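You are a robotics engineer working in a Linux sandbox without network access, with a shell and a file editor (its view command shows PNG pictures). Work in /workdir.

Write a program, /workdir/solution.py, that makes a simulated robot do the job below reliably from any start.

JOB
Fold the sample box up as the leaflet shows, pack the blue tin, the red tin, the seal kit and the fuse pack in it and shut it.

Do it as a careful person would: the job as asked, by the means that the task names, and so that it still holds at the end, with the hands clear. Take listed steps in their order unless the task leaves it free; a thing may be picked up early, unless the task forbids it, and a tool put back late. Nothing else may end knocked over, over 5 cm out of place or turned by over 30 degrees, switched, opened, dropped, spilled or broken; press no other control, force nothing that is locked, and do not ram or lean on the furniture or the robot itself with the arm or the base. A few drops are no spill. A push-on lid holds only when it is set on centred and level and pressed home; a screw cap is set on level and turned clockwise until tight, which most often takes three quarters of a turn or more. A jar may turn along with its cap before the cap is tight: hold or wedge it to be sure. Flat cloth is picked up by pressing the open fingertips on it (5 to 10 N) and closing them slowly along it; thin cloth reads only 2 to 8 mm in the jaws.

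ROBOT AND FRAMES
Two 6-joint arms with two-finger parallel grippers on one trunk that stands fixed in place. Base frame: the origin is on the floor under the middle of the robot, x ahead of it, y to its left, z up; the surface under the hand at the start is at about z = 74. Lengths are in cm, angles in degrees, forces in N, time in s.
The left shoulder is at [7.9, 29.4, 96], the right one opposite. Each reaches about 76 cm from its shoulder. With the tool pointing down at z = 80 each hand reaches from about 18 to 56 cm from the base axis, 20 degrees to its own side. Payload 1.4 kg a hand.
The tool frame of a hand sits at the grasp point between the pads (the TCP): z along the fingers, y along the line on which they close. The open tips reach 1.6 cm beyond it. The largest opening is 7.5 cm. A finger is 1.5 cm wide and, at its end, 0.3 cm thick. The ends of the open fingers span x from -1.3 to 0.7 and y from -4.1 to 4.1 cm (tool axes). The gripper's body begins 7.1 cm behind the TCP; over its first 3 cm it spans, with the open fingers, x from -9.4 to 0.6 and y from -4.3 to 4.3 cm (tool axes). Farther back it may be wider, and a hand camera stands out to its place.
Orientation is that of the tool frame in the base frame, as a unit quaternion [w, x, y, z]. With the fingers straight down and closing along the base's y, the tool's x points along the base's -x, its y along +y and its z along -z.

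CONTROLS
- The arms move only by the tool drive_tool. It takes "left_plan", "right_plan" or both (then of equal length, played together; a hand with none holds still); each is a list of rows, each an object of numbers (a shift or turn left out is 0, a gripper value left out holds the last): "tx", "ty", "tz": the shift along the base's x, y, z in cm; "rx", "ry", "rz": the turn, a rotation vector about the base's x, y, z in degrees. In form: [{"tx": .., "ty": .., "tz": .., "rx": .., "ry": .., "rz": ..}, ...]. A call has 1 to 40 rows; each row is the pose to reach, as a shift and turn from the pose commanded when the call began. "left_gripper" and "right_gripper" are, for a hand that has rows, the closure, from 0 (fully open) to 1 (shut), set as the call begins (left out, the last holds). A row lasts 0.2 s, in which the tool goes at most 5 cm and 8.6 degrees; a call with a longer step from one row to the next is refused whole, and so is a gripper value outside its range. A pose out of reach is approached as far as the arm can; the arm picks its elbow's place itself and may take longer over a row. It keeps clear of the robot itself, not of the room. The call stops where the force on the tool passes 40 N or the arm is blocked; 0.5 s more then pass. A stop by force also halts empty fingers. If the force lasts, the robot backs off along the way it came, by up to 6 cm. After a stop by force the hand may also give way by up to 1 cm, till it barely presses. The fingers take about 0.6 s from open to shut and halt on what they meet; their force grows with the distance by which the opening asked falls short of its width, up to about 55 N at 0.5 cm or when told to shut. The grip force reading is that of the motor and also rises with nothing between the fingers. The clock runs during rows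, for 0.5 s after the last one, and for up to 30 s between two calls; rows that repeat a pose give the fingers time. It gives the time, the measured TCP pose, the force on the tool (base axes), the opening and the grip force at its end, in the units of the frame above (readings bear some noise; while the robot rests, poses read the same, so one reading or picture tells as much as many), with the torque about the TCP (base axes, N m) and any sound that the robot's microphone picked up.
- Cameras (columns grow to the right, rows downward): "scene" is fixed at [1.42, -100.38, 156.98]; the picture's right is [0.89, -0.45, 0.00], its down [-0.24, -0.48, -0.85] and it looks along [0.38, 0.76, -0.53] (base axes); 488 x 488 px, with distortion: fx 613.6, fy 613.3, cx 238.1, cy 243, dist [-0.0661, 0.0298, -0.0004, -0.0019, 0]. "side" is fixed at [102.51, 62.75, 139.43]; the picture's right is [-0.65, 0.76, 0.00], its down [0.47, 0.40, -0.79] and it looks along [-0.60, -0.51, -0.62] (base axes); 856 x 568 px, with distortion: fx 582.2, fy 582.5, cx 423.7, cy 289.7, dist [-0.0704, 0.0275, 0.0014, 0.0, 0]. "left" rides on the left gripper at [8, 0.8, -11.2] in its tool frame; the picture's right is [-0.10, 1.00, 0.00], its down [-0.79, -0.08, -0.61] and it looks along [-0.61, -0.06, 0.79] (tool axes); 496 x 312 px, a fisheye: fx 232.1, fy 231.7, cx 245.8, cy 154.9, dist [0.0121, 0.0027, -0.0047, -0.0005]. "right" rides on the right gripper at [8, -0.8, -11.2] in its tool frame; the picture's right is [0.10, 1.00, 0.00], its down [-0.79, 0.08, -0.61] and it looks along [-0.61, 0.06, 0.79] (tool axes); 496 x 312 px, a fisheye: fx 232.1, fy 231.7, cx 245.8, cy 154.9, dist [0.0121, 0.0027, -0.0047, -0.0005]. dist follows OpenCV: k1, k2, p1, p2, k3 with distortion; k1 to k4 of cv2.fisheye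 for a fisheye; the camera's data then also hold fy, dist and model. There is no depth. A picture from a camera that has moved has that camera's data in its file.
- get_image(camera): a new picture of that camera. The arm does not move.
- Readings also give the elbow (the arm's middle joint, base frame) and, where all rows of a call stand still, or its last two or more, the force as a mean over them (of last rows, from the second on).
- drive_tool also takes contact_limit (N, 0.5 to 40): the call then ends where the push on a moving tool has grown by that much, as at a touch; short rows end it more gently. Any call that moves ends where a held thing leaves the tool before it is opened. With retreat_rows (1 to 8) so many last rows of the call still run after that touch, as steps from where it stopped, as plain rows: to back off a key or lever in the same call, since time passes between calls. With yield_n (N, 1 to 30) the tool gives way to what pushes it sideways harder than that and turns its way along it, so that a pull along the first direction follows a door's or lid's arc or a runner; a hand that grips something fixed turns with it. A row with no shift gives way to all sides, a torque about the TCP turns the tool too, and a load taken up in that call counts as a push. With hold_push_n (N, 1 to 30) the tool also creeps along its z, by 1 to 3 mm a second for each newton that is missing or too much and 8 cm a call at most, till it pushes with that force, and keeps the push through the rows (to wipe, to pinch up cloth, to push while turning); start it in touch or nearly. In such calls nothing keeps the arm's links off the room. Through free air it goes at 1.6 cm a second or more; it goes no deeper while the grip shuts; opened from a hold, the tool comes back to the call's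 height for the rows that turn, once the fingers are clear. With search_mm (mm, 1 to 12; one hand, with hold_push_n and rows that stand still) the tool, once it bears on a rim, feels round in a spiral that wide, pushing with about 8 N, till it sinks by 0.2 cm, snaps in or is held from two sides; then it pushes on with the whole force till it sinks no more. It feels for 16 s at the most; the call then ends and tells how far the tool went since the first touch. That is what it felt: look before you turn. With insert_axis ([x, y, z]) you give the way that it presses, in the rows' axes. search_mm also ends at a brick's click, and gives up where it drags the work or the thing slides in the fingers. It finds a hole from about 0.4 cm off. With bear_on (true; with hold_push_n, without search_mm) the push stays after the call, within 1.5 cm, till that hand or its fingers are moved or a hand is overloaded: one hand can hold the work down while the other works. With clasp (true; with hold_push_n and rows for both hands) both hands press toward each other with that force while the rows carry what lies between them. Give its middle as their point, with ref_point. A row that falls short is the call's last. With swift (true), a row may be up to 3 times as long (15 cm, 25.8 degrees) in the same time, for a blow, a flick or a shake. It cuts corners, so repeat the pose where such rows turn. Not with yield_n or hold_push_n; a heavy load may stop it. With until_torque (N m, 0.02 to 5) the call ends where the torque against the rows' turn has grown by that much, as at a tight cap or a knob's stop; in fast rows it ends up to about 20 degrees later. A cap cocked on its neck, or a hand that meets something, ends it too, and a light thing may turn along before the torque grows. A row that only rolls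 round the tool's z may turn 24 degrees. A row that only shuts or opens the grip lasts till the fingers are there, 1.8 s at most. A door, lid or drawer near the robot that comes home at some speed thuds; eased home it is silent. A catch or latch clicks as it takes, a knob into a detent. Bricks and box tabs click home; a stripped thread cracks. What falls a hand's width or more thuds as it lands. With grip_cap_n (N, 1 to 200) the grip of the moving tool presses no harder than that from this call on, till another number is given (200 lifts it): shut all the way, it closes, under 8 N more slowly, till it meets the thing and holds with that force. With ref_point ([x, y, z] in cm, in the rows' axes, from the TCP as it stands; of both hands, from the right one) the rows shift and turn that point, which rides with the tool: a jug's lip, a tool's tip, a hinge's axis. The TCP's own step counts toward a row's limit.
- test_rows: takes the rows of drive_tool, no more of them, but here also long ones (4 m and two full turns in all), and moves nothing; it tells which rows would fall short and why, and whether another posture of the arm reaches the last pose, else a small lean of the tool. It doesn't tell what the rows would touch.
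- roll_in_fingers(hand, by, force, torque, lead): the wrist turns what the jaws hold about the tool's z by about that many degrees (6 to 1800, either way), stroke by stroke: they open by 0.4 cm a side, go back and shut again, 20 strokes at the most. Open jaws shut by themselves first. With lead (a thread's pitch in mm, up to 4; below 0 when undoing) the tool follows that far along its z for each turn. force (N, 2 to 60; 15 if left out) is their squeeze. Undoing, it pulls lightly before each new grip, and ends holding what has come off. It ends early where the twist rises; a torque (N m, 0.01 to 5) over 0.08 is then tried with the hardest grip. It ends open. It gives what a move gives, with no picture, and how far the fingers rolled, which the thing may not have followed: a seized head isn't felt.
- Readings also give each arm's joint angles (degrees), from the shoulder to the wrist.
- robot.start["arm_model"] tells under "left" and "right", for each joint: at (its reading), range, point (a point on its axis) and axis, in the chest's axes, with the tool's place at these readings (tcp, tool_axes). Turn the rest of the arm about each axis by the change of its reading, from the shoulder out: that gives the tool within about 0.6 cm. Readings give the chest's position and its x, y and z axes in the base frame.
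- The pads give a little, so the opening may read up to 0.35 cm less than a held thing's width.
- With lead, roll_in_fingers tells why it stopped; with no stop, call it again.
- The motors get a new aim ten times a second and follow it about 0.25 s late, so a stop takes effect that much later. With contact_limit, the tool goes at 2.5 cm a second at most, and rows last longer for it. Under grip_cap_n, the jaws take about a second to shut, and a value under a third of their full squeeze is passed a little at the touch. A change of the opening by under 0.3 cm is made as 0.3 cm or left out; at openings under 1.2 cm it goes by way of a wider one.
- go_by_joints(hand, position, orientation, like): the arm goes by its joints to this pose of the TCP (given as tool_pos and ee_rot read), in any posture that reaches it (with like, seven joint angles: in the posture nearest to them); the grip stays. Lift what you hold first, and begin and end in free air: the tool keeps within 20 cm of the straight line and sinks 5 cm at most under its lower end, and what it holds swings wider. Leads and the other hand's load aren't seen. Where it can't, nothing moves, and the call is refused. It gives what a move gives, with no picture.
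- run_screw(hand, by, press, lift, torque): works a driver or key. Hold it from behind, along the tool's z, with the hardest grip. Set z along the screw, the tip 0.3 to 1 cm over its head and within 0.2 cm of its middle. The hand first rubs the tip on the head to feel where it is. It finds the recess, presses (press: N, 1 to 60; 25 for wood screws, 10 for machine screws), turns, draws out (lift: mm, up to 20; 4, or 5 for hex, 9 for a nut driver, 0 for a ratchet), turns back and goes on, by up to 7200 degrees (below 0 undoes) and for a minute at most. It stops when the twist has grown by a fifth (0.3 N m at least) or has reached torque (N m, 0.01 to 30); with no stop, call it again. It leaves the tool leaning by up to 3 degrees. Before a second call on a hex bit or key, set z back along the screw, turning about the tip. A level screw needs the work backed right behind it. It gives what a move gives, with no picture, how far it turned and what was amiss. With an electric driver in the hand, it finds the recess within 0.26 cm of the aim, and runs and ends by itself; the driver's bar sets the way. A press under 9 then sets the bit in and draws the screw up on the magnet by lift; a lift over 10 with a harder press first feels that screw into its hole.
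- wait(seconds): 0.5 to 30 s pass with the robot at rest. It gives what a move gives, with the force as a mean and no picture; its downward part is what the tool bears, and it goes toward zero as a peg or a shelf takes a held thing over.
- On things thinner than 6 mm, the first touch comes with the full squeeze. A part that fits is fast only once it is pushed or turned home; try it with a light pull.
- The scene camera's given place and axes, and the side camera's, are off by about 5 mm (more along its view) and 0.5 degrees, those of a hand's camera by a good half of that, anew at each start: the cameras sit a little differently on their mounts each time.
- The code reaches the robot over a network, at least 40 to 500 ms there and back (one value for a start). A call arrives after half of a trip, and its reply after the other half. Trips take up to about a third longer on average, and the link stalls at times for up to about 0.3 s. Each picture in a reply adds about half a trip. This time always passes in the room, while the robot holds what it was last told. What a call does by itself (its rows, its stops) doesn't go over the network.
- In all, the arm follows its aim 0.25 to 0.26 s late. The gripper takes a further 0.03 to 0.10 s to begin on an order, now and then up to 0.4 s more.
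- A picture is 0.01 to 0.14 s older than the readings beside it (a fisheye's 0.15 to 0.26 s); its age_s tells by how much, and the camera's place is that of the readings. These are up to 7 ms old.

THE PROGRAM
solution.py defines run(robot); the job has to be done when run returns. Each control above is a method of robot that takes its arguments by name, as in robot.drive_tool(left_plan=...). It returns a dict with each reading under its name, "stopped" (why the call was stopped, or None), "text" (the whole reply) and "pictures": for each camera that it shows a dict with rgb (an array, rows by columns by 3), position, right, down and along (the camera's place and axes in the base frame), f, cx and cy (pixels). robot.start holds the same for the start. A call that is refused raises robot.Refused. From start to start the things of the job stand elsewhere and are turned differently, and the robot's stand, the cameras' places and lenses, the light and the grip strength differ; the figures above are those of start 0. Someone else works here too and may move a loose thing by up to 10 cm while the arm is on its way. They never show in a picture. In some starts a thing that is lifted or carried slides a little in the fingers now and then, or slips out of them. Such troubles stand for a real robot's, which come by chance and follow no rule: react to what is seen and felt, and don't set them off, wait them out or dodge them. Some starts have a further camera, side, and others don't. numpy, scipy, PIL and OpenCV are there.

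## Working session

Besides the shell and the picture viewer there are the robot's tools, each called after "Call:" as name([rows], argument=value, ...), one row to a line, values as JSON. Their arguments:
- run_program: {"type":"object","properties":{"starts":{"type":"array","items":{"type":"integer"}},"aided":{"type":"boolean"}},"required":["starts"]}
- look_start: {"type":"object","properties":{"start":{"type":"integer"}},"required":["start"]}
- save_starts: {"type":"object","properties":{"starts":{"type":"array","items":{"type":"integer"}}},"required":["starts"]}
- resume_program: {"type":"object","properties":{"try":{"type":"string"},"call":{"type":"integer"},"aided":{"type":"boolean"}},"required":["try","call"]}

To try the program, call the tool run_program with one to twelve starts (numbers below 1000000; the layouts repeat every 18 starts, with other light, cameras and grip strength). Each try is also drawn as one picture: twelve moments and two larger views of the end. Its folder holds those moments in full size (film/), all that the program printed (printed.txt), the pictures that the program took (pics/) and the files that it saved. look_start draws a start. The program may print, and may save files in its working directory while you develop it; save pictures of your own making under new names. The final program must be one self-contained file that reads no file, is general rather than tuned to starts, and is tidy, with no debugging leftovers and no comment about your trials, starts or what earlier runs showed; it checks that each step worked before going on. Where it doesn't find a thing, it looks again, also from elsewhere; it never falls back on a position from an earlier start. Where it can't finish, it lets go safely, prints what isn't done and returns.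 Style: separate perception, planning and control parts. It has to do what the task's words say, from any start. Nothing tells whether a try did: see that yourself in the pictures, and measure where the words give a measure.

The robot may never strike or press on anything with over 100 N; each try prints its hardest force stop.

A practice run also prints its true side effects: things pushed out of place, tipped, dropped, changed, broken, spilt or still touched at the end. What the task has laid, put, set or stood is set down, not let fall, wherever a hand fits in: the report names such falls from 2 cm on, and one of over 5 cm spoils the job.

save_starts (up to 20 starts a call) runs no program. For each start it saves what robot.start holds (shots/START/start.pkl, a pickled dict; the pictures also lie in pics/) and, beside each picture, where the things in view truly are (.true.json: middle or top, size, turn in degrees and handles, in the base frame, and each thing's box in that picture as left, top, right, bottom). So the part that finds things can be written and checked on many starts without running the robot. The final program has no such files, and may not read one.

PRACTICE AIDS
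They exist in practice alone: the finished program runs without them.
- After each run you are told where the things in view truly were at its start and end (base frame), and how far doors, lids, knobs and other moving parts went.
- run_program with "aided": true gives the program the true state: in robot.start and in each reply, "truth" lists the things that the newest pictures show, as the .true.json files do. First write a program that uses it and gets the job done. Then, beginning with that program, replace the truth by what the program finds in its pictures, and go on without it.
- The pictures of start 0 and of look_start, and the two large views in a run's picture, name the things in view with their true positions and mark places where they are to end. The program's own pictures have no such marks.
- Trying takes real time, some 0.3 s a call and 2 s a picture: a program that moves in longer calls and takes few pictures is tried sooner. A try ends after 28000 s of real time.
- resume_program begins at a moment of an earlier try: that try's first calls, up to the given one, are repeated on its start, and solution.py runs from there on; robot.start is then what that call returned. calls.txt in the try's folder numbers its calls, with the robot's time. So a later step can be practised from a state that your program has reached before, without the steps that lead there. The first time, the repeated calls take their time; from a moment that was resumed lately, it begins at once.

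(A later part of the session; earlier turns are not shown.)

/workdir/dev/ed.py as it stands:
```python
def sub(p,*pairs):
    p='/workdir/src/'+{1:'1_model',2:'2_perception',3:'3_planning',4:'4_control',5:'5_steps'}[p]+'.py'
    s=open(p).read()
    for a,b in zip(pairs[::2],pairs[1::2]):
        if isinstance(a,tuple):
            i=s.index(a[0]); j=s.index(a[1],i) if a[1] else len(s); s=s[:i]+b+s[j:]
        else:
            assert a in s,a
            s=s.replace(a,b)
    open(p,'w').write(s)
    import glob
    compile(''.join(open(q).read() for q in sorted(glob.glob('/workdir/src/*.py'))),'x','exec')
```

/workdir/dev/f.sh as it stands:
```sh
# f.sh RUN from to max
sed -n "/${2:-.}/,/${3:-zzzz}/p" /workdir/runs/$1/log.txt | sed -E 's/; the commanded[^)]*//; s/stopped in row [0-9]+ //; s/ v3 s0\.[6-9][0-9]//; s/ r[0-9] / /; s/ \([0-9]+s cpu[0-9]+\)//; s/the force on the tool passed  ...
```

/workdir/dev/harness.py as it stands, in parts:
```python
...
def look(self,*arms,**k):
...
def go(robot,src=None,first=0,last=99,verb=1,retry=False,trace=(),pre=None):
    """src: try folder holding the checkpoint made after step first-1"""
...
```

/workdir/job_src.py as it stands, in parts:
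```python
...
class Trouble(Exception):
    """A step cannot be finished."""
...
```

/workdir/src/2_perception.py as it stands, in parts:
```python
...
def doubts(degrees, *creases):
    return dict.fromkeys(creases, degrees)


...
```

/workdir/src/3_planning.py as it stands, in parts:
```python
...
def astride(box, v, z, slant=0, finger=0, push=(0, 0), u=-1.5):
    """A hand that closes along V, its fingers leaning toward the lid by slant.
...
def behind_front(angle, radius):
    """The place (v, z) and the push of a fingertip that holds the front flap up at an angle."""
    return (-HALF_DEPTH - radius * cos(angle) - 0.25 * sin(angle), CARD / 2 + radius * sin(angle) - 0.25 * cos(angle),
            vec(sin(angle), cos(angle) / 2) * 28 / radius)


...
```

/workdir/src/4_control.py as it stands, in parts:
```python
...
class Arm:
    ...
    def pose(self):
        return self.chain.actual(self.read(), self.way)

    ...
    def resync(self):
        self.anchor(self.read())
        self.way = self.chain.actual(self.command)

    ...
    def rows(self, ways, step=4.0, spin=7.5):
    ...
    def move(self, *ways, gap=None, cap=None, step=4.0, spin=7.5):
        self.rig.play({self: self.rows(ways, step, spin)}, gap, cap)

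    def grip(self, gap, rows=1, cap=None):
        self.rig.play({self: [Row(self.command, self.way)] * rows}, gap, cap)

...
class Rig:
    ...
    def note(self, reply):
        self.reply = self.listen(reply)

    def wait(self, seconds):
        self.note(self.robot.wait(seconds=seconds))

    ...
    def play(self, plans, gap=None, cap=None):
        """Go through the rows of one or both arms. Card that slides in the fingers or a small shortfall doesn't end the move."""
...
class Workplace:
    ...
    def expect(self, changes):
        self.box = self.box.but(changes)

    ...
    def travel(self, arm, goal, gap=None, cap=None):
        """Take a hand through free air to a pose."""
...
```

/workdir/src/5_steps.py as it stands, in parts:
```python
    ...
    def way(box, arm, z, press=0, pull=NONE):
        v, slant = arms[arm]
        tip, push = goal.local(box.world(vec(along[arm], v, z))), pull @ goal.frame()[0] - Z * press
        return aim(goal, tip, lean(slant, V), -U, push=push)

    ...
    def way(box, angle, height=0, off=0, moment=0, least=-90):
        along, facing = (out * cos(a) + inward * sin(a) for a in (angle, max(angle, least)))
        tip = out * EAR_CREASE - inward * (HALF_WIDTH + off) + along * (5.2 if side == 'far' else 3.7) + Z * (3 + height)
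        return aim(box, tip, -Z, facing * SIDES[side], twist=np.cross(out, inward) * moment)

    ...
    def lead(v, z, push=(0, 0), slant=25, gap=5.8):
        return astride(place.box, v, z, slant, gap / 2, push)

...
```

```bash
cd /workdir; grep -n "def behind_front" -A5 src/3_planning.py; cat > /tmp/e.py <<'EOF'
import sys; sys.path.insert(0,'/workdir/dev')
from ed import sub
sub(4, ('''            for arm, rows in played.items():
                if stopped or f''','''                done = int'''),
'''            idle = {arm: arm.way for arm in self.arms if arm not in plans}
            for arm in self.arms:
                if stopped or f'{arm.hand} hand out of reach' in text:
                    arm.resync()
                elif arm in played:
                    arm.command, arm.way = played[arm][-1]
            if 'left the tool' in (stopped or '') and not any(arm.holding for arm in plans):
                self.play({arm: arm.rows([way]) for arm, way in idle.items()})
''')
sub(5, ('''    if place.box['top'] + place.box['inner'] < 80:
        place.travel(arm, lead(-21''','''    for v, z, push, slant, gap in'''),
'''    bend = place.box['top'] + place.box['inner']
    if bend < 80:
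        place.travel(arm, lead(-21, 8, slant=45), 5.8)
        arm.move(lead(-17.5, 5.5, slant=45), *[lead(*behind_front(angle, 8), 45) for angle in (55, 72, 90)], step=1.5)
        if bend < 25:
            sweep(3.2, 0, {20: (5.5, -1), 40: (5, -3.5), 60: (3, -6)}, 35)
            arm.move(lead(-9, 8.4, slant=30), lead(-10.5, 8.8, slant=30), step=1)
        sweep(4.1, 0.4, {50: (0, -2), 75: (-1, -6), 95: (-2, -8), 110: (-2.5, -7)}, 22)
    else:
        place.travel(arm, trail(-18, 7), 5.8)
        arm.move(trail(-14.5, 3.5), *[trail(*behind_front(angle, 4)) for angle in (55, 72, 90)], step=1)
        arm.move(lead(-5.2, 5.5, (2, -4), 30), lead(-5.6, 3.9, (-1, -7), 22), step=0.7)
''', '''    def sweep(radius, out''','''    def trail(v, z, push=(0, 0)):
        return astride(place.box, v, z, 45, -2.9, push)

    def sweep(radius, out''')
EOF
python3 /tmp/e.py; cat > solution.py <<'EOF'
import sys; sys.path.insert(0,'/workdir/dev')
from harness import go
PRE='''
place.rig.reply=SPY.start; SPY.n=404
for a in place.arms: a.bracing=False; a.resync()
place.expect({'front':90,'top':75,'inner':105,'far side':88,'near side':88,'far front ear':90,'near front ear':90})
place.look(*place.arms,creases=doubts(30,'front','top','inner'))
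'''
def run(robot):
    go(robot,'128_start34',8,9,trace=['roll_front','sweep','brace'],pre=PRE)
EOF
cat /tmp/w/t1.txt
```

```text
318:def behind_front(angle, radius):
319-    """The place (v, z) and the push of a fingertip that holds the front flap up at an angle."""
320-    return (-HALF_DEPTH - radius * cos(angle) - 0.25 * sin(angle), CARD / 2 + radius * sin(angle) - 0.25 * cos(angle),
321-            vec(sin(angle), cos(angle) / 2) * 28 / radius)
322-
323-
3 [ 0.1 -0.4  0.2] 0.85 {'scene': 0.9, 'right': 0.88, 'left': 0.85, 'side': 0.77} ['1.0', '0.9', '0.6', '0.5'] [-0.39, -0.39, -0.68, -0.34]
111 [ 0.  -0.2  0.2] 0.86 {'scene': 0.82, 'right': 0.91, 'left': 0.82, 'side': 0.92} ['0.3', '0.4', '0.2', '0.3'] [-0.23, -0.27, -0.19, -0.04]
117 [ 0.2 -0.3 -0.5] 0.88 {'scene': 0.92, 'right': 0.85, 'left': 0.84, 'side': 0.88} ['0.8', '0.9', '0.6', '0.5'] [-0.22, -0.21, -0.23, -0.08]
135 [-0.   0.1 -0.5] 0.80 {'scene': 0.88, 'right': 0.84, 'left': 0.92, 'side': 0.23} ['0.0', '0.1', '0.1', '0.2'] [-0.45, -0.24, -0.3, -0.26]
140 [ 0.1  0.1 -0.4] 0.82 {'scene': 0.86, 'right': 0.88, 'left': 0.93, 'side': 0.69} ['0.3', '0.4', '0.1', '0.0'] [-0.35, -0.28, -0.32, 0.21]
156 [ 0.3  0.2 -0. ] 0.90 {'scene': 0.94, 'right': 0.89, 'left': 0.95, 'side': 0.94} ['0.5', '0.4', '0.4', '0.4'] [-0.37, -0.47, -0.45, -0.5]
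158 [-0.2  0.4 -0.6] 0.73 {'scene': 0.84, 'right': 0.89, 'left': 0.88, 'side': 0.41} ['0.3', '0.2', '0.3', '0.3'] [-0.2, -0.19, -0.14, -0.18]
```

Call:
resume_program(try="128_start34", call=404, aided=true)

```text
start 34: the program ran to its end; ended at 722 s after 79 calls; force stops 1, the hardest at 40 N; side effects: sb fuses on the floor; picture: runs/131_start34/film.png
truly, at the start (base frame, cm): sample box middle [41.0, -14.6, 74.1], turned 1.0 degrees; blue tin middle [43.6, -42.5, 74.9], turned 35.0 degrees; sample box inside top [41.0, -14.4, 74.3], turned 1.0 degrees; red tin middle [46.3, -52.4, 74.9], turned -19.0 degrees; seal kit middle [61.9, 33.5, 74.9], turned -126.0 degrees; fuse pack middle [29.4, 23.5, 74.9], turned 168.0 degrees; sample box left front ear middle [29.0, -26.4, 74.1], turned to -0.0 degrees (shut 90.0, open 0.0); sample box left lid wing middle [29.6, 8.4, 74.1], turned to 0.0 degrees (shut 90.0, open 0.0); sample box lid middle [40.7, 8.2, 74.1], turned to 0.0 degrees (shut 90.0, open 0.0); sample box front wall middle [41.1, -26.2, 74.1], turned to -0.0 degrees (shut 90.0, open 0.0); sample box wall top middle [41.1, -29.0, 74.1], turned to -0.0 degrees (shut 90.0, open 0.0); sample box left back ear middle [28.7, -3.1, 74.1], turned to 0.0 degrees (shut 90.0, open 0.0); sample box left side middle [28.8, -14.7, 74.1], turned to 0.0 degrees (shut 90.0, open 0.0); sample box lid flap middle [40.6, 18.8, 74.1], turned to 0.0 degrees (shut 90.0, open 0.0); sample box inner wall middle [41.1, -31.7, 74.1], turned to 0.0 degrees (shut 90.0, open 0.0); sample box back wall middle [40.8, -2.9, 74.1], turned to -0.0 degrees (shut 90.0, open 0.0)
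truly, at the end (base frame, cm): sample box middle [39.8, 12.0, 74.2], turned 17.0 degrees; blue tin middle [43.6, -42.5, 74.9], turned 35.0 degrees; sample box inside top [39.7, 12.1, 74.3], turned 17.0 degrees; red tin middle [46.3, -52.4, 74.9], turned -19.0 degrees; seal kit middle [65.6, 33.7, 74.9], turned -97.0 degrees; sample box inner wall middle [44.2, -2.3, 78.6], turned to 24.6 degrees (shut 90.0, open 0.0); sample box left front ear middle [35.2, 0.0, 77.3], turned to 64.4 degrees (shut 90.0, open 0.0); sample box wall top middle [43.9, -1.4, 76.1], turned to 27.4 degrees (shut 90.0, open 0.0); sample box front wall middle [43.2, 1.0, 75.0], turned to 20.1 degrees (shut 90.0, open 0.0); sample box right front ear middle [49.3, 5.2, 76.9], turned to 81.3 degrees (shut 90.0, open 0.0); sample box left side middle [29.8, 8.9, 76.5], turned to 71.2 degrees (shut 90.0, open 0.0); sample box right side middle [49.3, 14.9, 76.6], turned to 83.2 degrees (shut 90.0, open 0.0); sample box left back ear middle [29.6, 18.4, 77.3], turned to 82.0 degrees (shut 90.0, open 0.0); sample box right back ear middle [44.0, 22.9, 76.9], turned to 81.0 degrees (shut 90.0, open 0.0); sample box back wall middle [36.3, 23.1, 74.2], turned to -0.0 degrees (shut 90.0, open 0.0); box leaflet middle [71.8, -19.9, 87.3], turned -90.0 degrees
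truly, parts that move: sample box left front ear turns from 90 (shut) to 0 (open) degrees: -0 at the start, -0 to 91.7 on the way, 64.4 at the end; sample box left lid wing turns from 90 (shut) to 0 (open) degrees: 0 at the start, 0 to 0.1 on the way, 0.1 at the end; sample box lid turns from 90 (shut) to 0 (open) degrees: 0 at the start, -0.1 to 0 on the way, -0.1 at the end; sample box front wall turns from 90 (shut) to 0 (open) degrees: -0 at the start, -0.1 to 90.6 on the way, 20.1 at the end; sample box wall top turns from 90 (shut) to 0 (open) degrees: -0 at the start, -3.4 to 63.1 on the way, 27.4 at the end; sample box left back ear turns from 90 (shut) to 0 (open) degrees: 0 at the start, 0 to 82.5 on the way, 82 at the end; sample box left side turns from 90 (shut) to 0 (open) degrees: 0 at the start, 0 to 88.6 on the way, 71.2 at the end; sample box lid flap turns from 90 (shut) to 0 (open) degrees: 0 at the start, 0 to 0.1 on the way, 0.1 at the end
FAIL lock the tabs
```

```bash
cd /workdir; sh dev/f.sh 131_start34 . zzz 50 150; cat /tmp/w/t1.txt
```

```text
 anchor 405 right 0.8s [0 0 -0] 
 anchor 406 left 0.7s [0 -0 -0] 
 look 409 e(1.5,0.1,-0) at(35.8,-4.2,-3) f51/52 t60/56 i40/43
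 414 l [-2 4.8 0.4] d[-0.5 0.4 0.1] F[1 0 -22] g0.00 
 417 r [-2.9 -7.1 7.3] d[0 0.4 1.1] F[-2 9 -2] g5.80 f91 t55 i43 ffe 92 nfe 92 fs 86
 418 r [-4 -10.8 1.8] d[-1.1 -2.3 -1 ] F[2 0 -2] g5.80 f40 t55 i43 ffe 82 nfe 84 fs 86
 419 r [-3.5 -10.6 1.3] d[-0.6 -2.5 -1.1] F[5 3 -3] g4.99 f40 t56 i43 ffe 82 nfe 83 fs 86
 420 r [-3.5 -10.4 1 ] d[-0.5 -2.4 -0.5] F[3 4 -3] g4.31 f48 t56 i43 ffe 83 nfe 84 fs 86
 421 r [-3.4 -10.7 1 ] d[-0.5 -1.7 -0.4] F[3 5 -3] g3.50 f50 t43 i52 ffe 83 nfe 84 fs 85
 422 r [-3.4 -10.8 1 ] d[-0.5 -1.8 -0.4] F[2 3 -2] g3.50 f50 t42 i52 ffe 83 nfe 84 fs 85
 423 r [-3.2 -9.8 2.7] d[-0.3 -0.8 1.3] F[4 2 -10] g0.71 f80 t9 i14 ffe 88 nfe 88 fs 84
== ck9 n423 t576 roll the front wall over (35.8,-4.2,-3) f80 t9 i14 fs 84 ffe 88 fbe 82 ns 85 nfe 88 nbe 82
 TEXT 454 659.0 ['stopped (right hand): FORCE 40 N 
 TEXT 476 718.8 ['heard: thud']
 TEXT 478 721.6 ['left SHORT: row 5 (row 5: the arm would meet the other arm; short by 3.0 cm and 0.0 degrees)']
 REFUSED 478 go_by_joints it found no way there; nothing moved
FAIL 9 lock the tabs n 478 Trouble(' (out of reach)') (39.8,12.0,17) f20 t27 i25 fs 83 ffe 81 fbe 81 ns 71 nfe 64 nbe 82
['click_home:1808', 'unbrace:1619', 'move:1146', 'g:87', 'play:1211']
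3 [ 0.1 -0.4  0.2] 0.85 {'scene': 0.9, 'right': 0.88, 'left': 0.85, 'side': 0.77} ['1.0', '0.9', '0.6', '0.5'] [-0.39, -0.39, -0.68, -0.34]
111 [ 0.  -0.2  0.2] 0.86 {'scene': 0.82, 'right': 0.91, 'left': 0.82, 'side': 0.92} ['0.3', '0.4', '0.2', '0.3'] [-0.23, -0.27, -0.19, -0.04]
117 [ 0.2 -0.3 -0.5] 0.88 {'scene': 0.92, 'right': 0.85, 'left': 0.84, 'side': 0.88} ['0.8', '0.9', '0.6', '0.5'] [-0.22, -0.21, -0.23, -0.08]
135 [-0.   0.1 -0.5] 0.80 {'scene': 0.88, 'right': 0.84, 'left': 0.92, 'side': 0.23} ['0.0', '0.1', '0.1', '0.2'] [-0.45, -0.24, -0.3, -0.26]
140 [ 0.1  0.1 -0.4] 0.82 {'scene': 0.86, 'right': 0.88, 'left': 0.93, 'side': 0.69} ['0.3', '0.4', '0.1', '0.0'] [-0.35, -0.28, -0.32, 0.21]
156 [ 0.3  0.2 -0. ] 0.90 {'scene': 0.94, 'right': 0.89, 'left': 0.95, 'side': 0.94} ['0.5', '0.4', '0.4', '0.4'] [-0.37, -0.47, -0.45, -0.5]
158 [-0.2  0.4 -0.6] 0.73 {'scene': 0.84, 'right': 0.89, 'left': 0.88, 'side': 0.41} ['0.3', '0.2', '0.3', '0.3'] [-0.2, -0.19, -0.14, -0.18]
```

```bash
cd /workdir; cat > /tmp/e.py <<'EOF'
import sys; sys.path.insert(0,'/workdir/dev')
from ed import sub
sub(4, '''        self.note(self.robot.wait(seconds=seconds))
''','''        self.note(self.robot.wait(seconds=seconds))
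        stopped = self.reply['stopped']
        if stopped:
            for arm in self.arms:
                arm.resync()
            raise Trouble(f'the robot stopped ({stopped})')
''')
sub(5, '''    def trail(v, z, push=(0, 0)):
        return astride(place.box, v, z, 45, -2.9, push)
''','''    def trail(v, z, push=(0, 0), slant=45, gap=5.8):
        return astride(place.box, v, z, slant, -gap / 2, push)
''', '''        arm.move(lead(-5.2, 5.5, (2, -4), 30), lead(-5.6, 3.9, (-1, -7), 22), step=0.7)
''','''        arm.move(trail(-9.4, 3.6, (6, 0), 45, 4.3), gap=4.3)
        arm.move(trail(-9.4, 3.4, (6, -2), 25, 4.3), lead(-5.3, 3.6, (4, -7), 5, 4.3), step=0.5, spin=3)
''', ('''    for count in range(8):
        if count == 4''','''def click_home'''),'''    for count in range(8):
        if count == 4:
            arm.grip(3)
        arm.grip(0, cap=60)
        place.rig.wait(1.5)
        if arm.gap < 1.1:
            break
    if not 0.6 < arm.gap < 1.4 or arm.pose().tip[2] > arm.way.tip[2] + 1:
        place.expect({'front': 52, 'top': 35, 'inner': 30})
        raise Trouble('the inner wall does not lie against the front wall')
    place.expect({'front': 90, 'top': 75, 'inner': 105, **{side + ' side': 88 for side in SIDES},
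                  **{side + ' front ear': 90 for side in SIDES}})


''', '''        arm.grip(0, rows=6, cap=cap)
''','''        arm.grip(0, rows=6, cap=cap)
        if arm.gap < 0.55:
            raise Trouble('the doubled wall is not between the fingers')
''')
EOF
python3 /tmp/e.py; grep -n "wait(" src/5_steps.py | cut -c1-70 | tr '\n' ';'
```

```text
289:    place.rig.wait(3);413:    place.rig.wait(3);468:        place.rig.wait(1.5);502:                place.rig.wait(2.5);559:    place.rig.wait(2);588:    place.rig.wait(4);604:    place.rig.wait(3);689:    place.rig.wait(3);735:    place.rig.wait(8);
```

Call:
resume_program(try="128_start34", call=404, aided=true)

```text
start 34: the program ran to its end; ended at 580 s after 25 calls; force stops 0; side effects: sample box is still touched; sample box front is still touched; sample box roll is still touched; sample box inner is still touched; picture: runs/132_start34/film.png
truly, at the start (base frame, cm): sample box middle [41.0, -14.6, 74.1], turned 1.0 degrees; blue tin middle [43.6, -42.5, 74.9], turned 35.0 degrees; sample box inside top [41.0, -14.4, 74.3], turned 1.0 degrees; red tin middle [46.3, -52.4, 74.9], turned -19.0 degrees; seal kit middle [61.9, 33.5, 74.9], turned -126.0 degrees; fuse pack middle [29.4, 23.5, 74.9], turned 168.0 degrees; sample box left front ear middle [29.0, -26.4, 74.1], turned to -0.0 degrees (shut 90.0, open 0.0); sample box left lid wing middle [29.6, 8.4, 74.1], turned to 0.0 degrees (shut 90.0, open 0.0); sample box lid middle [40.7, 8.2, 74.1], turned to 0.0 degrees (shut 90.0, open 0.0); sample box front wall middle [41.1, -26.2, 74.1], turned to -0.0 degrees (shut 90.0, open 0.0); sample box wall top middle [41.1, -29.0, 74.1], turned to -0.0 degrees (shut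 90.0, open 0.0); sample box left back ear middle [28.7, -3.1, 74.1], turned to 0.0 degrees (shut 90.0, open 0.0); sample box left side middle [28.8, -14.7, 74.1], turned to 0.0 degrees (shut 90.0, open 0.0); sample box lid flap middle [40.6, 18.8, 74.1], turned to 0.0 degrees (shut 90.0, open 0.0); sample box inner wall middle [41.1, -31.7, 74.1], turned to 0.0 degrees (shut 90.0, open 0.0); sample box back wall middle [40.8, -2.9, 74.1], turned to -0.0 degrees (shut 90.0, open 0.0)
truly, at the end (base frame, cm): sample box middle [35.9, -4.1, 74.1], turned -3.0 degrees; blue tin middle [43.6, -42.5, 74.9], turned 35.0 degrees; sample box inside top [35.9, -3.9, 74.3], turned -3.0 degrees; red tin middle [46.3, -52.4, 74.9], turned -19.0 degrees; seal kit middle [61.9, 33.5, 74.9], turned -126.0 degrees; fuse pack middle [30.3, 41.1, 74.9], turned -147.0 degrees; sample box wall top middle [35.4, -13.4, 79.4], turned to -1.6 degrees (shut 90.0, open 0.0); sample box front wall middle [35.4, -13.3, 76.6], turned to 88.2 degrees (shut 90.0, open 0.0); sample box inner wall middle [35.4, -13.1, 82.1], turned to 10.9 degrees (shut 90.0, open 0.0); sample box left front ear middle [28.6, -12.6, 76.8], turned to 89.4 degrees (shut 90.0, open 0.0); sample box back wall middle [36.5, 7.5, 74.2], turned to 0.0 degrees (shut 90.0, open 0.0); sample box left back ear middle [29.3, 5.4, 76.8], turned to 82.5 degrees (shut 90.0, open 0.0); sample box right front ear middle [42.4, -13.3, 76.9], turned to 89.3 degrees (shut 90.0, open 0.0); sample box right back ear middle [43.5, 4.8, 76.8], turned to 81.4 degrees (shut 90.0, open 0.0); sample box left side middle [26.1, -3.6, 76.6], turned to 86.5 degrees (shut 90.0, open 0.0); sample box right side middle [45.7, -4.6, 76.6], turned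 to 84.9 degrees (shut 90.0, open 0.0)
truly, parts that move: sample box left front ear turns from 90 (shut) to 0 (open) degrees: -0 at the start, -0 to 93.1 on the way, 89.4 at the end; sample box left lid wing turns from 90 (shut) to 0 (open) degrees: 0 at the start, 0 to 0.1 on the way, 0.1 at the end; sample box lid turns from 90 (shut) to 0 (open) degrees: 0 at the start, -0.1 to 0 on the way, -0.1 at the end; sample box front wall turns from 90 (shut) to 0 (open) degrees: -0 at the start, -0 to 90.6 on the way, 88.2 at the end; sample box wall top turns from 90 (shut) to 0 (open) degrees: -0 at the start, -1.6 to 72.3 on the way, -1.6 at the end; sample box left back ear turns from 90 (shut) to 0 (open) degrees: 0 at the start, 0 to 82.5 on the way, 82.5 at the end; sample box left side turns from 90 (shut) to 0 (open) degrees: 0 at the start, 0 to 88.6 on the way, 86.5 at the end; sample box lid flap turns from 90 (shut) to 0 (open) degrees: 0 at the start, 0 to 0.1 on the way, 0.1 at the end
FAIL roll the front wall over
```

```bash
cd /workdir; sh dev/f.sh 132_start34 . zzz 50 150
```

```text
 anchor 405 right 0.8s [0 0 -0] 
 anchor 406 left 0.7s [0 -0 -0] 
 look 409 e(1.5,0.1,-0) at(35.8,-4.2,-3) f51/52 t60/56 i40/43
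 414 l [-2 4.7 0.4] d[-0.5 0.4 0.1] F[0 2 -21] g0.00 
 417 r [-2.8 -7.1 7.3] d[0.2 0.4 1.1] F[-1 8 -4] g5.80 f91 t55 i43 ffe 92 nfe 92 fs 86
 418 r [-2.8 -7.4 7 ] d[0.1 0.7 1.9] F[2 5 -7] g4.31 f91 t55 i43 ffe 92 nfe 92 fs 86
 419 r [-2.7 -6.6 5.5] d[0.2 1.1 2.1] F[3 4 -18] g4.31 f91 t72 i43 ffe 94 nfe 93 fs 88
 420 r [-3.7 -10.9 1.3] d[-0.7 -2.7 -1.1] F[2 4 -1] g4.99 f41 t56 i33 ffe 84 nfe 85 fs 87
 421 r [-3.4 -10.3 0.8] d[-0.5 -2.2 -0.7] F[2 4 -2] g4.31 f50 t56 i33 ffe 84 nfe 85 fs 86
 422 r [-3.3 -10.7 0.9] d[-0.3 -1.5 -0.5] F[5 5 -4] g2.82 f55 t40 i39 ffe 85 nfe 86 fs 86
 423 r [-3.2 -10.7 1.4] d[-0.2 -1.6 -0 ] F[-1 -1 -3] g2.33 f59 t33 i34 ffe 85 nfe 86 fs 86
 424 r [-3 -9.5 2.6] d[-0 -0.3 1.2] F[8 5 -12] g0.34 f88 t-1 i11 ffe 89 nfe 89 fs 85
 425 r [-3 -9.4 2.6] d[-0 -0.3 1.2] F[6 2 -11] g0.31 f88 t-2 i11 ffe 89 nfe 89 fs 85
FAIL 8 roll the front wall over n 425 Trouble('the inner wall does not lie against the front wall') (35.9,-4.1,-3) f88 t-2 i11 fs 85 ffe 89 fbe 81 ns 
['roll_front:1784']
```

```bash
cd /workdir; cat > /tmp/e.py <<'EOF'
import sys; sys.path.insert(0,'/workdir/dev')
from ed import sub
sub(5, ('''        arm.move(trail(-14.5, 3.5)''','''    for v, z, push, slant, gap in'''),
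'''        arm.move(trail(-15, 2), *[trail(*behind_front(angle, 2.9)) for angle in (52, 72, 90)], step=1)
        arm.move(trail(-9.4, 3, (8, -1), 45, 4.3), gap=4.3)
        arm.move(trail(-9.4, 3, (7, -2), 25, 4.3), step=0.5, spin=3)
        arm.move(lead(-5.3, 3.3, (4, -7), 5, 4.3), step=0.5, spin=3)
''')
EOF
python3 /tmp/e.py
```

```text
(no output)
```

Call:
resume_program(try="128_start34", call=404, aided=true)

```text
start 34: the program ran to its end; ended at 610 s after 46 calls; force stops 0; side effects: sample box is still touched; sample box front is still touched; sample box roll is still touched; sample box inner is still touched; picture: runs/133_start34/film.png
truly, at the start (base frame, cm): sample box middle [41.0, -14.6, 74.1], turned 1.0 degrees; blue tin middle [43.6, -42.5, 74.9], turned 35.0 degrees; sample box inside top [41.0, -14.4, 74.3], turned 1.0 degrees; red tin middle [46.3, -52.4, 74.9], turned -19.0 degrees; seal kit middle [61.9, 33.5, 74.9], turned -126.0 degrees; fuse pack middle [29.4, 23.5, 74.9], turned 168.0 degrees; sample box left front ear middle [29.0, -26.4, 74.1], turned to -0.0 degrees (shut 90.0, open 0.0); sample box left lid wing middle [29.6, 8.4, 74.1], turned to 0.0 degrees (shut 90.0, open 0.0); sample box lid middle [40.7, 8.2, 74.1], turned to 0.0 degrees (shut 90.0, open 0.0); sample box front wall middle [41.1, -26.2, 74.1], turned to -0.0 degrees (shut 90.0, open 0.0); sample box wall top middle [41.1, -29.0, 74.1], turned to -0.0 degrees (shut 90.0, open 0.0); sample box left back ear middle [28.7, -3.1, 74.1], turned to 0.0 degrees (shut 90.0, open 0.0); sample box left side middle [28.8, -14.7, 74.1], turned to 0.0 degrees (shut 90.0, open 0.0); sample box lid flap middle [40.6, 18.8, 74.1],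 turned to 0.0 degrees (shut 90.0, open 0.0); sample box inner wall middle [41.1, -31.7, 74.1], turned to 0.0 degrees (shut 90.0, open 0.0); sample box back wall middle [40.8, -2.9, 74.1], turned to -0.0 degrees (shut 90.0, open 0.0)
truly, at the end (base frame, cm): sample box middle [35.8, -3.7, 74.1], turned -3.0 degrees; blue tin middle [43.6, -42.5, 74.9], turned 35.0 degrees; sample box inside top [35.8, -3.5, 74.3], turned -3.0 degrees; red tin middle [46.3, -52.4, 74.9], turned -19.0 degrees; seal kit middle [61.9, 33.5, 74.9], turned -126.0 degrees; fuse pack middle [30.3, 41.1, 74.9], turned -147.0 degrees; sample box front wall middle [35.3, -13.3, 76.6], turned to 78.0 degrees (shut 90.0, open 0.0); sample box inner wall middle [35.4, -11.7, 78.8], turned to 118.7 degrees (shut 90.0, open 0.0); sample box wall top middle [35.3, -13.9, 79.3], turned to 4.2 degrees (shut 90.0, open 0.0); sample box left front ear middle [28.6, -12.2, 76.6], turned to 88.8 degrees (shut 90.0, open 0.0); sample box back wall middle [36.4, 7.9, 74.1], turned to 0.0 degrees (shut 90.0, open 0.0); sample box left back ear middle [29.4, 5.9, 76.6], turned to 82.4 degrees (shut 90.0, open 0.0); sample box right front ear middle [42.1, -12.9, 76.6], turned to 88.8 degrees (shut 90.0, open 0.0); sample box right back ear middle [43.2, 5.2, 76.6], turned to 81.3 degrees (shut 90.0, open 0.0); sample box left side middle [26.1, -3.2, 76.6], turned to 89.6 degrees (shut 90.0, open 0.0); sample box right side middle [45.5, -4.2, 76.6], turned to 89.6 degrees (shut 90.0, open 0.0)
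truly, parts that move: sample box left front ear turns from 90 (shut) to 0 (open) degrees: -0 at the start, -0 to 92.2 on the way, 88.8 at the end; sample box left lid wing turns from 90 (shut) to 0 (open) degrees: 0 at the start, 0 to 0.1 on the way, 0.1 at the end; sample box lid turns from 90 (shut) to 0 (open) degrees: 0 at the start, -0.1 to 0 on the way, -0.1 at the end; sample box front wall turns from 90 (shut) to 0 (open) degrees: -0 at the start, -0 to 90.6 on the way, 78 at the end; sample box wall top turns from 90 (shut) to 0 (open) degrees: -0 at the start, -0 to 73.7 on the way, 4.2 at the end; sample box left back ear turns from 90 (shut) to 0 (open) degrees: 0 at the start, 0 to 82.5 on the way, 82.4 at the end; sample box left side turns from 90 (shut) to 0 (open) degrees: 0 at the start, 0 to 89.6 on the way, 89.6 at the end; sample box lid flap turns from 90 (shut) to 0 (open) degrees: 0 at the start, 0 to 0.1 on the way, 0.1 at the end
FAIL roll the front wall over
```

```bash
cd /workdir; sh dev/f.sh 133_start34 . zzz 50 150
```

```text
 anchor 405 right 0.8s [0 0 -0] 
 anchor 406 left 0.7s [0 -0 -0] 
 look 409 e(1.5,0.1,-0) at(35.8,-4.2,-3) f52/52 t60/56 i40/43
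 414 l [-2.2 4.8 0.3] d[-0.6 0.4 0 ] F[1 2 -22] g0.00 
 417 r [-3 -7.1 6.1] d[0 0.3 1 ] F[-5 13 1] g5.83 f91 t55 i43 ffe 93 nfe 92 fs 86
 418 r [-3 -7.7 5.4] d[-0 0.4 0.9] F[0 6 -2] g4.37 f91 t55 i43 ffe 93 nfe 92 fs 86
 419 r [-3 -7.3 4.5] d[-0 0.4 0.6] F[1 7 -3] g4.37 f91 t55 i43 ffe 93 nfe 92 fs 86
 420 r [-2.8 -7.3 2.7] d[0.2 0.4 -0.5] F[2 4 -2] g4.28 f87 t74 i56 ffe 90 nfe 89 fs 87
 421 r [-2.4 -7.6 1.7] d[0.6 0.6 -0.6] F[1 -6 -2] g5.05 f82 t61 i64 ffe 89 nfe 89 fs 88
 TEXT 422 577.1 ['(right hand): LEFT
 anchor 423 right 1.3s [0 0 0] 
 anchor 424 left 1.5s [-0 0.1 0 ] 
 425 l [-2.1 4.1 0.4] d[-0.6 0.2 0.1] F[2 3 -19] g0.00 f77 t28 i97 ffe 89 nfe 89 fs 90
 426 r [-2.4 -8.1 1 ] d[0.6 0.3 -0.5] F[-2 -4 -1] g4.40 f77 t27 i98 ffe 89 nfe 89 fs 90
 427 r [-2.4 -8.2 1 ] d[0.5 1.3 -0.4] F[3 -2 -1] g4.22 f77 t13 i110 ffe 89 nfe 89 fs 90
 428 r [-2.4 -8.2 1 ] d[0.5 1.3 -0.4] F[0 -5 1] g4.22 f77 t13 i111 ffe 89 nfe 89 fs 90
 429 r [-2.4 -8.2 1 ] d[0.5 1.4 -0.4] F[-2 -5 0] g4.12 f78 t6 i118 ffe 89 nfe 89 fs 90
 430 r [-2.4 -8.2 1 ] d[0.5 1.4 -0.4] F[-1 -6 0] g4.12 f78 t5 i118 ffe 89 nfe 89 fs 90
 431 r [-2.4 -8.2 1 ] d[0.5 1.4 -0.4] F[0 -5 0] g4.12 f78 t5 i118 ffe 89 nfe 89 fs 90
 432 r [-2.4 -8.2 1 ] d[0.5 1.4 -0.4] F[0 -5 0] g4.12 f78 t5 i118 ffe 89 nfe 89 fs 90
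 433 r [-2.4 -8.2 1 ] d[0.5 1.4 -0.4] F[0 -6 0] g4.12 f78 t5 i118 ffe 89 nfe 89 fs 90
 434 r [-2.4 -8.2 1 ] d[0.5 1.4 -0.4] F[-1 -5 0] g4.12 f78 t5 i118 ffe 89 nfe 89 fs 90
 435 r [-2.4 -8.2 1 ] d[0.5 1.4 -0.4] F[0 -5 0] g4.12 f78 t5 i118 ffe 89 nfe 89 fs 90
 436 r [-2.4 -8.2 1 ] d[0.5 1.4 -0.4] F[-1 -5 0] g4.12 f78 t5 i118 ffe 89 nfe 89 fs 90
 TEXT 437 597.1 ["right SHORT: row 1 (row 1: the arm can't take that pose from this posture; short by 0.0 cm and 4.0 degrees)"]
 anchor 438 right 0.8s [-0 0 0] 
 438 r [-2.4 -7.9 1 ] d[-0 0 0] F[0 0 1] g4.12 f78 t4 i119 ffe 89 nfe 89 fs 90
 439 r [-2.4 -7.9 1 ] d[-0 0 -0] F[0 -1 -1] g4.12 f78 t4 i119 ffe 89 nfe 89 fs 90
 440 r [-2.4 -7.9 1 ] d[-0 0 -0] F[1 1 -1] g4.12 f78 t4 i119 ffe 89 nfe 89 fs 90
 441 r [-2.4 -7.9 1 ] d[-0 0 -0] F[0 0 0] g4.12 f78 t4 i119 ffe 89 nfe 89 fs 90
 442 r [-2.4 -7.9 1 ] d[-0 0 -0] F[-1 0 0] g4.12 f78 t4 i119 ffe 89 nfe 89 fs 90
 443 r [-2.4 -7.9 1 ] d[-0 0 -0] F[1 0 1] g4.12 f78 t4 i119 ffe 89 nfe 89 fs 90
 444 r [-2.4 -7.9 1 ] d[-0 0 -0] F[-1 -1 0] g4.12 f78 t4 i119 ffe 89 nfe 89 fs 90
 445 r [-2.4 -7.9 1 ] d[-0 0 -0] F[0 -1 1] g4.12 f78 t4 i119 ffe 89 nfe 89 fs 90
 446 r [-2.4 -7.9 1 ] d[-0 0 -0] F[0 -1 -1] g4.12 f78 t4 i119 ffe 89 nfe 89 fs 90
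FAIL 8 roll the front wall over n 446 Trouble('the inner wall does not lie against the front wall') (35.8,-3.7,-3) f78 t4 i119 fs 90 ffe 89 fbe 81 ns 
['roll_front:1785']
```

```bash
cd /workdir; cat > /tmp/e.py <<'EOF'
import sys; sys.path.insert(0,'/workdir/dev')
from ed import sub
sub(5, ('''    else:
        place.travel(arm, trail(-18, 7)''','''        for pull in (0, 2, 4)'''),
'''        descent = (-5.5, 2.7, (-2, -6), 8, 5), (-5.7, 1.5, (-1, -5), 0, 4.3)
    else:
        place.travel(arm, trail(-18, 7), 5.8)
        arm.move(trail(-15, 2), *[trail(*behind_front(angle, 2.9)) for angle in (52, 72, 90)], step=1)
        arm.move(trail(-9.4, 3, (8, -1), 50, 3.5), gap=3.5)
        arm.move(trail(-9.4, 3, (7, -3), 25, 3.5), step=0.5, spin=3)
        descent = (-6, 3.4, (4, -9), 5, 3.5), (-6.5, 2.3, (2, -8), 0, 3), (-7, 1.5, (0, -6), 0, 2.5)
    for v, z, push, slant, gap in descent:
''', '''    for count in range(8):
        if count == 4''','''    for count in range(8 if arm.gap < 3 else 0):
        if count == 4''')
EOF
python3 /tmp/e.py
```

```text
(no output)
```

Call:
resume_program(try="128_start34", call=404, aided=true)

```text
start 34: the program ran to its end; ended at 598 s after 31 calls; force stops 0; side effects: none; picture: runs/134_start34/film.png
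truly, at the start (base frame, cm): sample box middle [41.0, -14.6, 74.1], turned 1.0 degrees; blue tin middle [43.6, -42.5, 74.9], turned 35.0 degrees; sample box inside top [41.0, -14.4, 74.3], turned 1.0 degrees; red tin middle [46.3, -52.4, 74.9], turned -19.0 degrees; seal kit middle [61.9, 33.5, 74.9], turned -126.0 degrees; fuse pack middle [29.4, 23.5, 74.9], turned 168.0 degrees; sample box left front ear middle [29.0, -26.4, 74.1], turned to -0.0 degrees (shut 90.0, open 0.0); sample box left lid wing middle [29.6, 8.4, 74.1], turned to 0.0 degrees (shut 90.0, open 0.0); sample box lid middle [40.7, 8.2, 74.1], turned to 0.0 degrees (shut 90.0, open 0.0); sample box front wall middle [41.1, -26.2, 74.1], turned to -0.0 degrees (shut 90.0, open 0.0); sample box wall top middle [41.1, -29.0, 74.1], turned to -0.0 degrees (shut 90.0, open 0.0); sample box left back ear middle [28.7, -3.1, 74.1], turned to 0.0 degrees (shut 90.0, open 0.0); sample box left side middle [28.8, -14.7, 74.1], turned to 0.0 degrees (shut 90.0, open 0.0); sample box lid flap middle [40.6, 18.8, 74.1], turned to 0.0 degrees (shut 90.0, open 0.0); sample box inner wall middle [41.1, -31.7, 74.1], turned to 0.0 degrees (shut 90.0, open 0.0); sample box back wall middle [40.8, -2.9, 74.1], turned to -0.0 degrees (shut 90.0, open 0.0)
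truly, at the end (base frame, cm): sample box middle [35.8, -3.8, 74.2], turned -3.0 degrees; blue tin middle [43.6, -42.5, 74.9], turned 35.0 degrees; sample box inside top [35.9, -3.6, 74.3], turned -3.0 degrees; red tin middle [46.3, -52.4, 74.9], turned -19.0 degrees; seal kit middle [61.9, 33.5, 74.9], turned -126.0 degrees; fuse pack middle [30.3, 41.1, 74.9], turned -147.0 degrees; sample box wall top middle [35.3, -12.6, 79.1], turned to 80.0 degrees (shut 90.0, open 0.0); sample box inner wall middle [35.4, -12.3, 76.8], turned to 99.0 degrees (shut 90.0, open 0.0); sample box front wall middle [35.3, -13.0, 76.6], turned to 89.5 degrees (shut 90.0, open 0.0); sample box left front ear middle [28.6, -12.2, 76.7], turned to 89.6 degrees (shut 90.0, open 0.0); sample box left back ear middle [29.4, 5.8, 76.7], turned to 82.4 degrees (shut 90.0, open 0.0); sample box right front ear middle [42.1, -13.0, 76.7], turned to 89.6 degrees (shut 90.0, open 0.0); sample box right back ear middle [43.3, 5.0, 76.7], turned to 81.4 degrees (shut 90.0, open 0.0); sample box back wall middle [36.5, 7.8, 74.2], turned to 0.0 degrees (shut 90.0, open 0.0); sample box left side middle [26.2, -3.3, 76.6], turned to 88.7 degrees (shut 90.0, open 0.0); sample box right side middle [45.5, -4.3, 76.6], turned to 88.7 degrees (shut 90.0, open 0.0)
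truly, parts that move: sample box left front ear turns from 90 (shut) to 0 (open) degrees: -0 at the start, -0 to 92 on the way, 89.6 at the end; sample box left lid wing turns from 90 (shut) to 0 (open) degrees: 0 at the start, 0 to 0.1 on the way, 0.1 at the end; sample box lid turns from 90 (shut) to 0 (open) degrees: 0 at the start, -0.1 to 0 on the way, -0.1 at the end; sample box front wall turns from 90 (shut) to 0 (open) degrees: -0 at the start, -0 to 90.6 on the way, 89.5 at the end; sample box wall top turns from 90 (shut) to 0 (open) degrees: -0 at the start, -0 to 88.4 on the way, 80 at the end; sample box left back ear turns from 90 (shut) to 0 (open) degrees: 0 at the start, 0 to 82.5 on the way, 82.4 at the end; sample box left side turns from 90 (shut) to 0 (open) degrees: 0 at the start, 0 to 89 on the way, 88.7 at the end; sample box lid flap turns from 90 (shut) to 0 (open) degrees: 0 at the start, 0 to 0.1 on the way, 0.1 at the end
```

```bash
cd /workdir; sh dev/f.sh 134_start34 '^ 417' zzz 30 150
```

```text
 417 r [-3.1 -7.1 6 ] d[-0.1 0.4 0.9] F[-1 10 2] g5.83 f91 t55 i43 ffe 92 nfe 92 fs 86
 418 r [-3.1 -8.2 5.2] d[-0.2 0.8 0.9] F[0 2 -2] g3.56 f90 t55 i43 ffe 92 nfe 90 fs 86
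 419 r [-3.1 -7.8 4.1] d[-0.2 0.7 0.4] F[1 5 -1] g3.50 f90 t59 i46 ffe 93 nfe 90 fs 87
 420 r [-2.7 -7.8 2.6] d[0.2 0.6 -0.7] F[4 3 -4] g3.47 f87 t78 i60 ffe 89 nfe 89 fs 88
 421 r [-2.6 -7.9 1.7] d[0.3 0.7 -0.6] F[0 0 -3] g3.01 f88 t84 i67 ffe 90 nfe 90 fs 89
 422 r [-2.5 -8.5 1.2] d[0.4 0.4 -0.3] F[-3 -3 -2] g2.54 f89 t88 i74 ffe 90 nfe 90 fs 89
 423 r [-2.5 -8.7 1.2] d[0.4 0.8 -0.2] F[-4 -5 0] g1.55 f89 t75 i96 ffe 90 nfe 90 fs 89
 424 r [-2.5 -9 1.2] d[0.4 0.6 -0.2] F[-4 -3 0] g0.99 f90 t70 i109 ffe 90 nfe 90 fs 89
 425 r [-2.5 -9 1.1] d[0.4 0.5 -0.3] F[-1 -3 -1] g0.87 f90 t72 i108 ffe 90 nfe 90 fs 88
 426 r [-2.5 -9.1 1.1] d[0.4 0.5 -0.3] F[-2 -2 -1] g0.87 f90 t72 i108 ffe 90 nfe 90 fs 88
== ck9 n426 t581 roll the front wall over (35.8,-3.7,-3) f90 t72 i108 fs 88 ffe 90 fbe 81 ns 88 nfe 90 nbe 82
 TEXT 431 593.0 ['heard: click, click']
== ck10 n435 t598 lock the tabs (35.8,-3.8,-3) f90 t80 i99 fs 89 ffe 90 fbe 81 ns 89 nfe 90 nbe 82
```

```bash
cd /workdir; ls; wc -l src/*.py; cat dev/s.sh; cat solution.py; ls runs 2>/dev/null | tail
```

```text
dev
job_src.py
log.txt
pics
runs
shots
solution.py
src
start0
view
  239 src/1_model.py
  419 src/2_perception.py
  409 src/3_planning.py
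  244 src/4_control.py
  823 src/5_steps.py
 2134 total
printf "import sys; sys.path.insert(0,'/workdir/dev')\nfrom harness import go\ndef run(robot):\n    go(robot,$1)\n" > /workdir/solution.py
import sys; sys.path.insert(0,'/workdir/dev')
from harness import go
PRE='''
place.rig.reply=SPY.start; SPY.n=404
for a in place.arms: a.bracing=False; a.resync()
place.expect({'front':90,'top':75,'inner':105,'far side':88,'near side':88,'far front ear':90,'near front ear':90})
place.look(*place.arms,creases=doubts(30,'front','top','inner'))
'''
def run(robot):
    go(robot,'128_start34',8,9,trace=['roll_front','sweep','brace'],pre=PRE)
128_start32
128_start33
128_start34
128_start35
129_start34
130_start34
131_start34
132_start34
133_start34
134_start34
```

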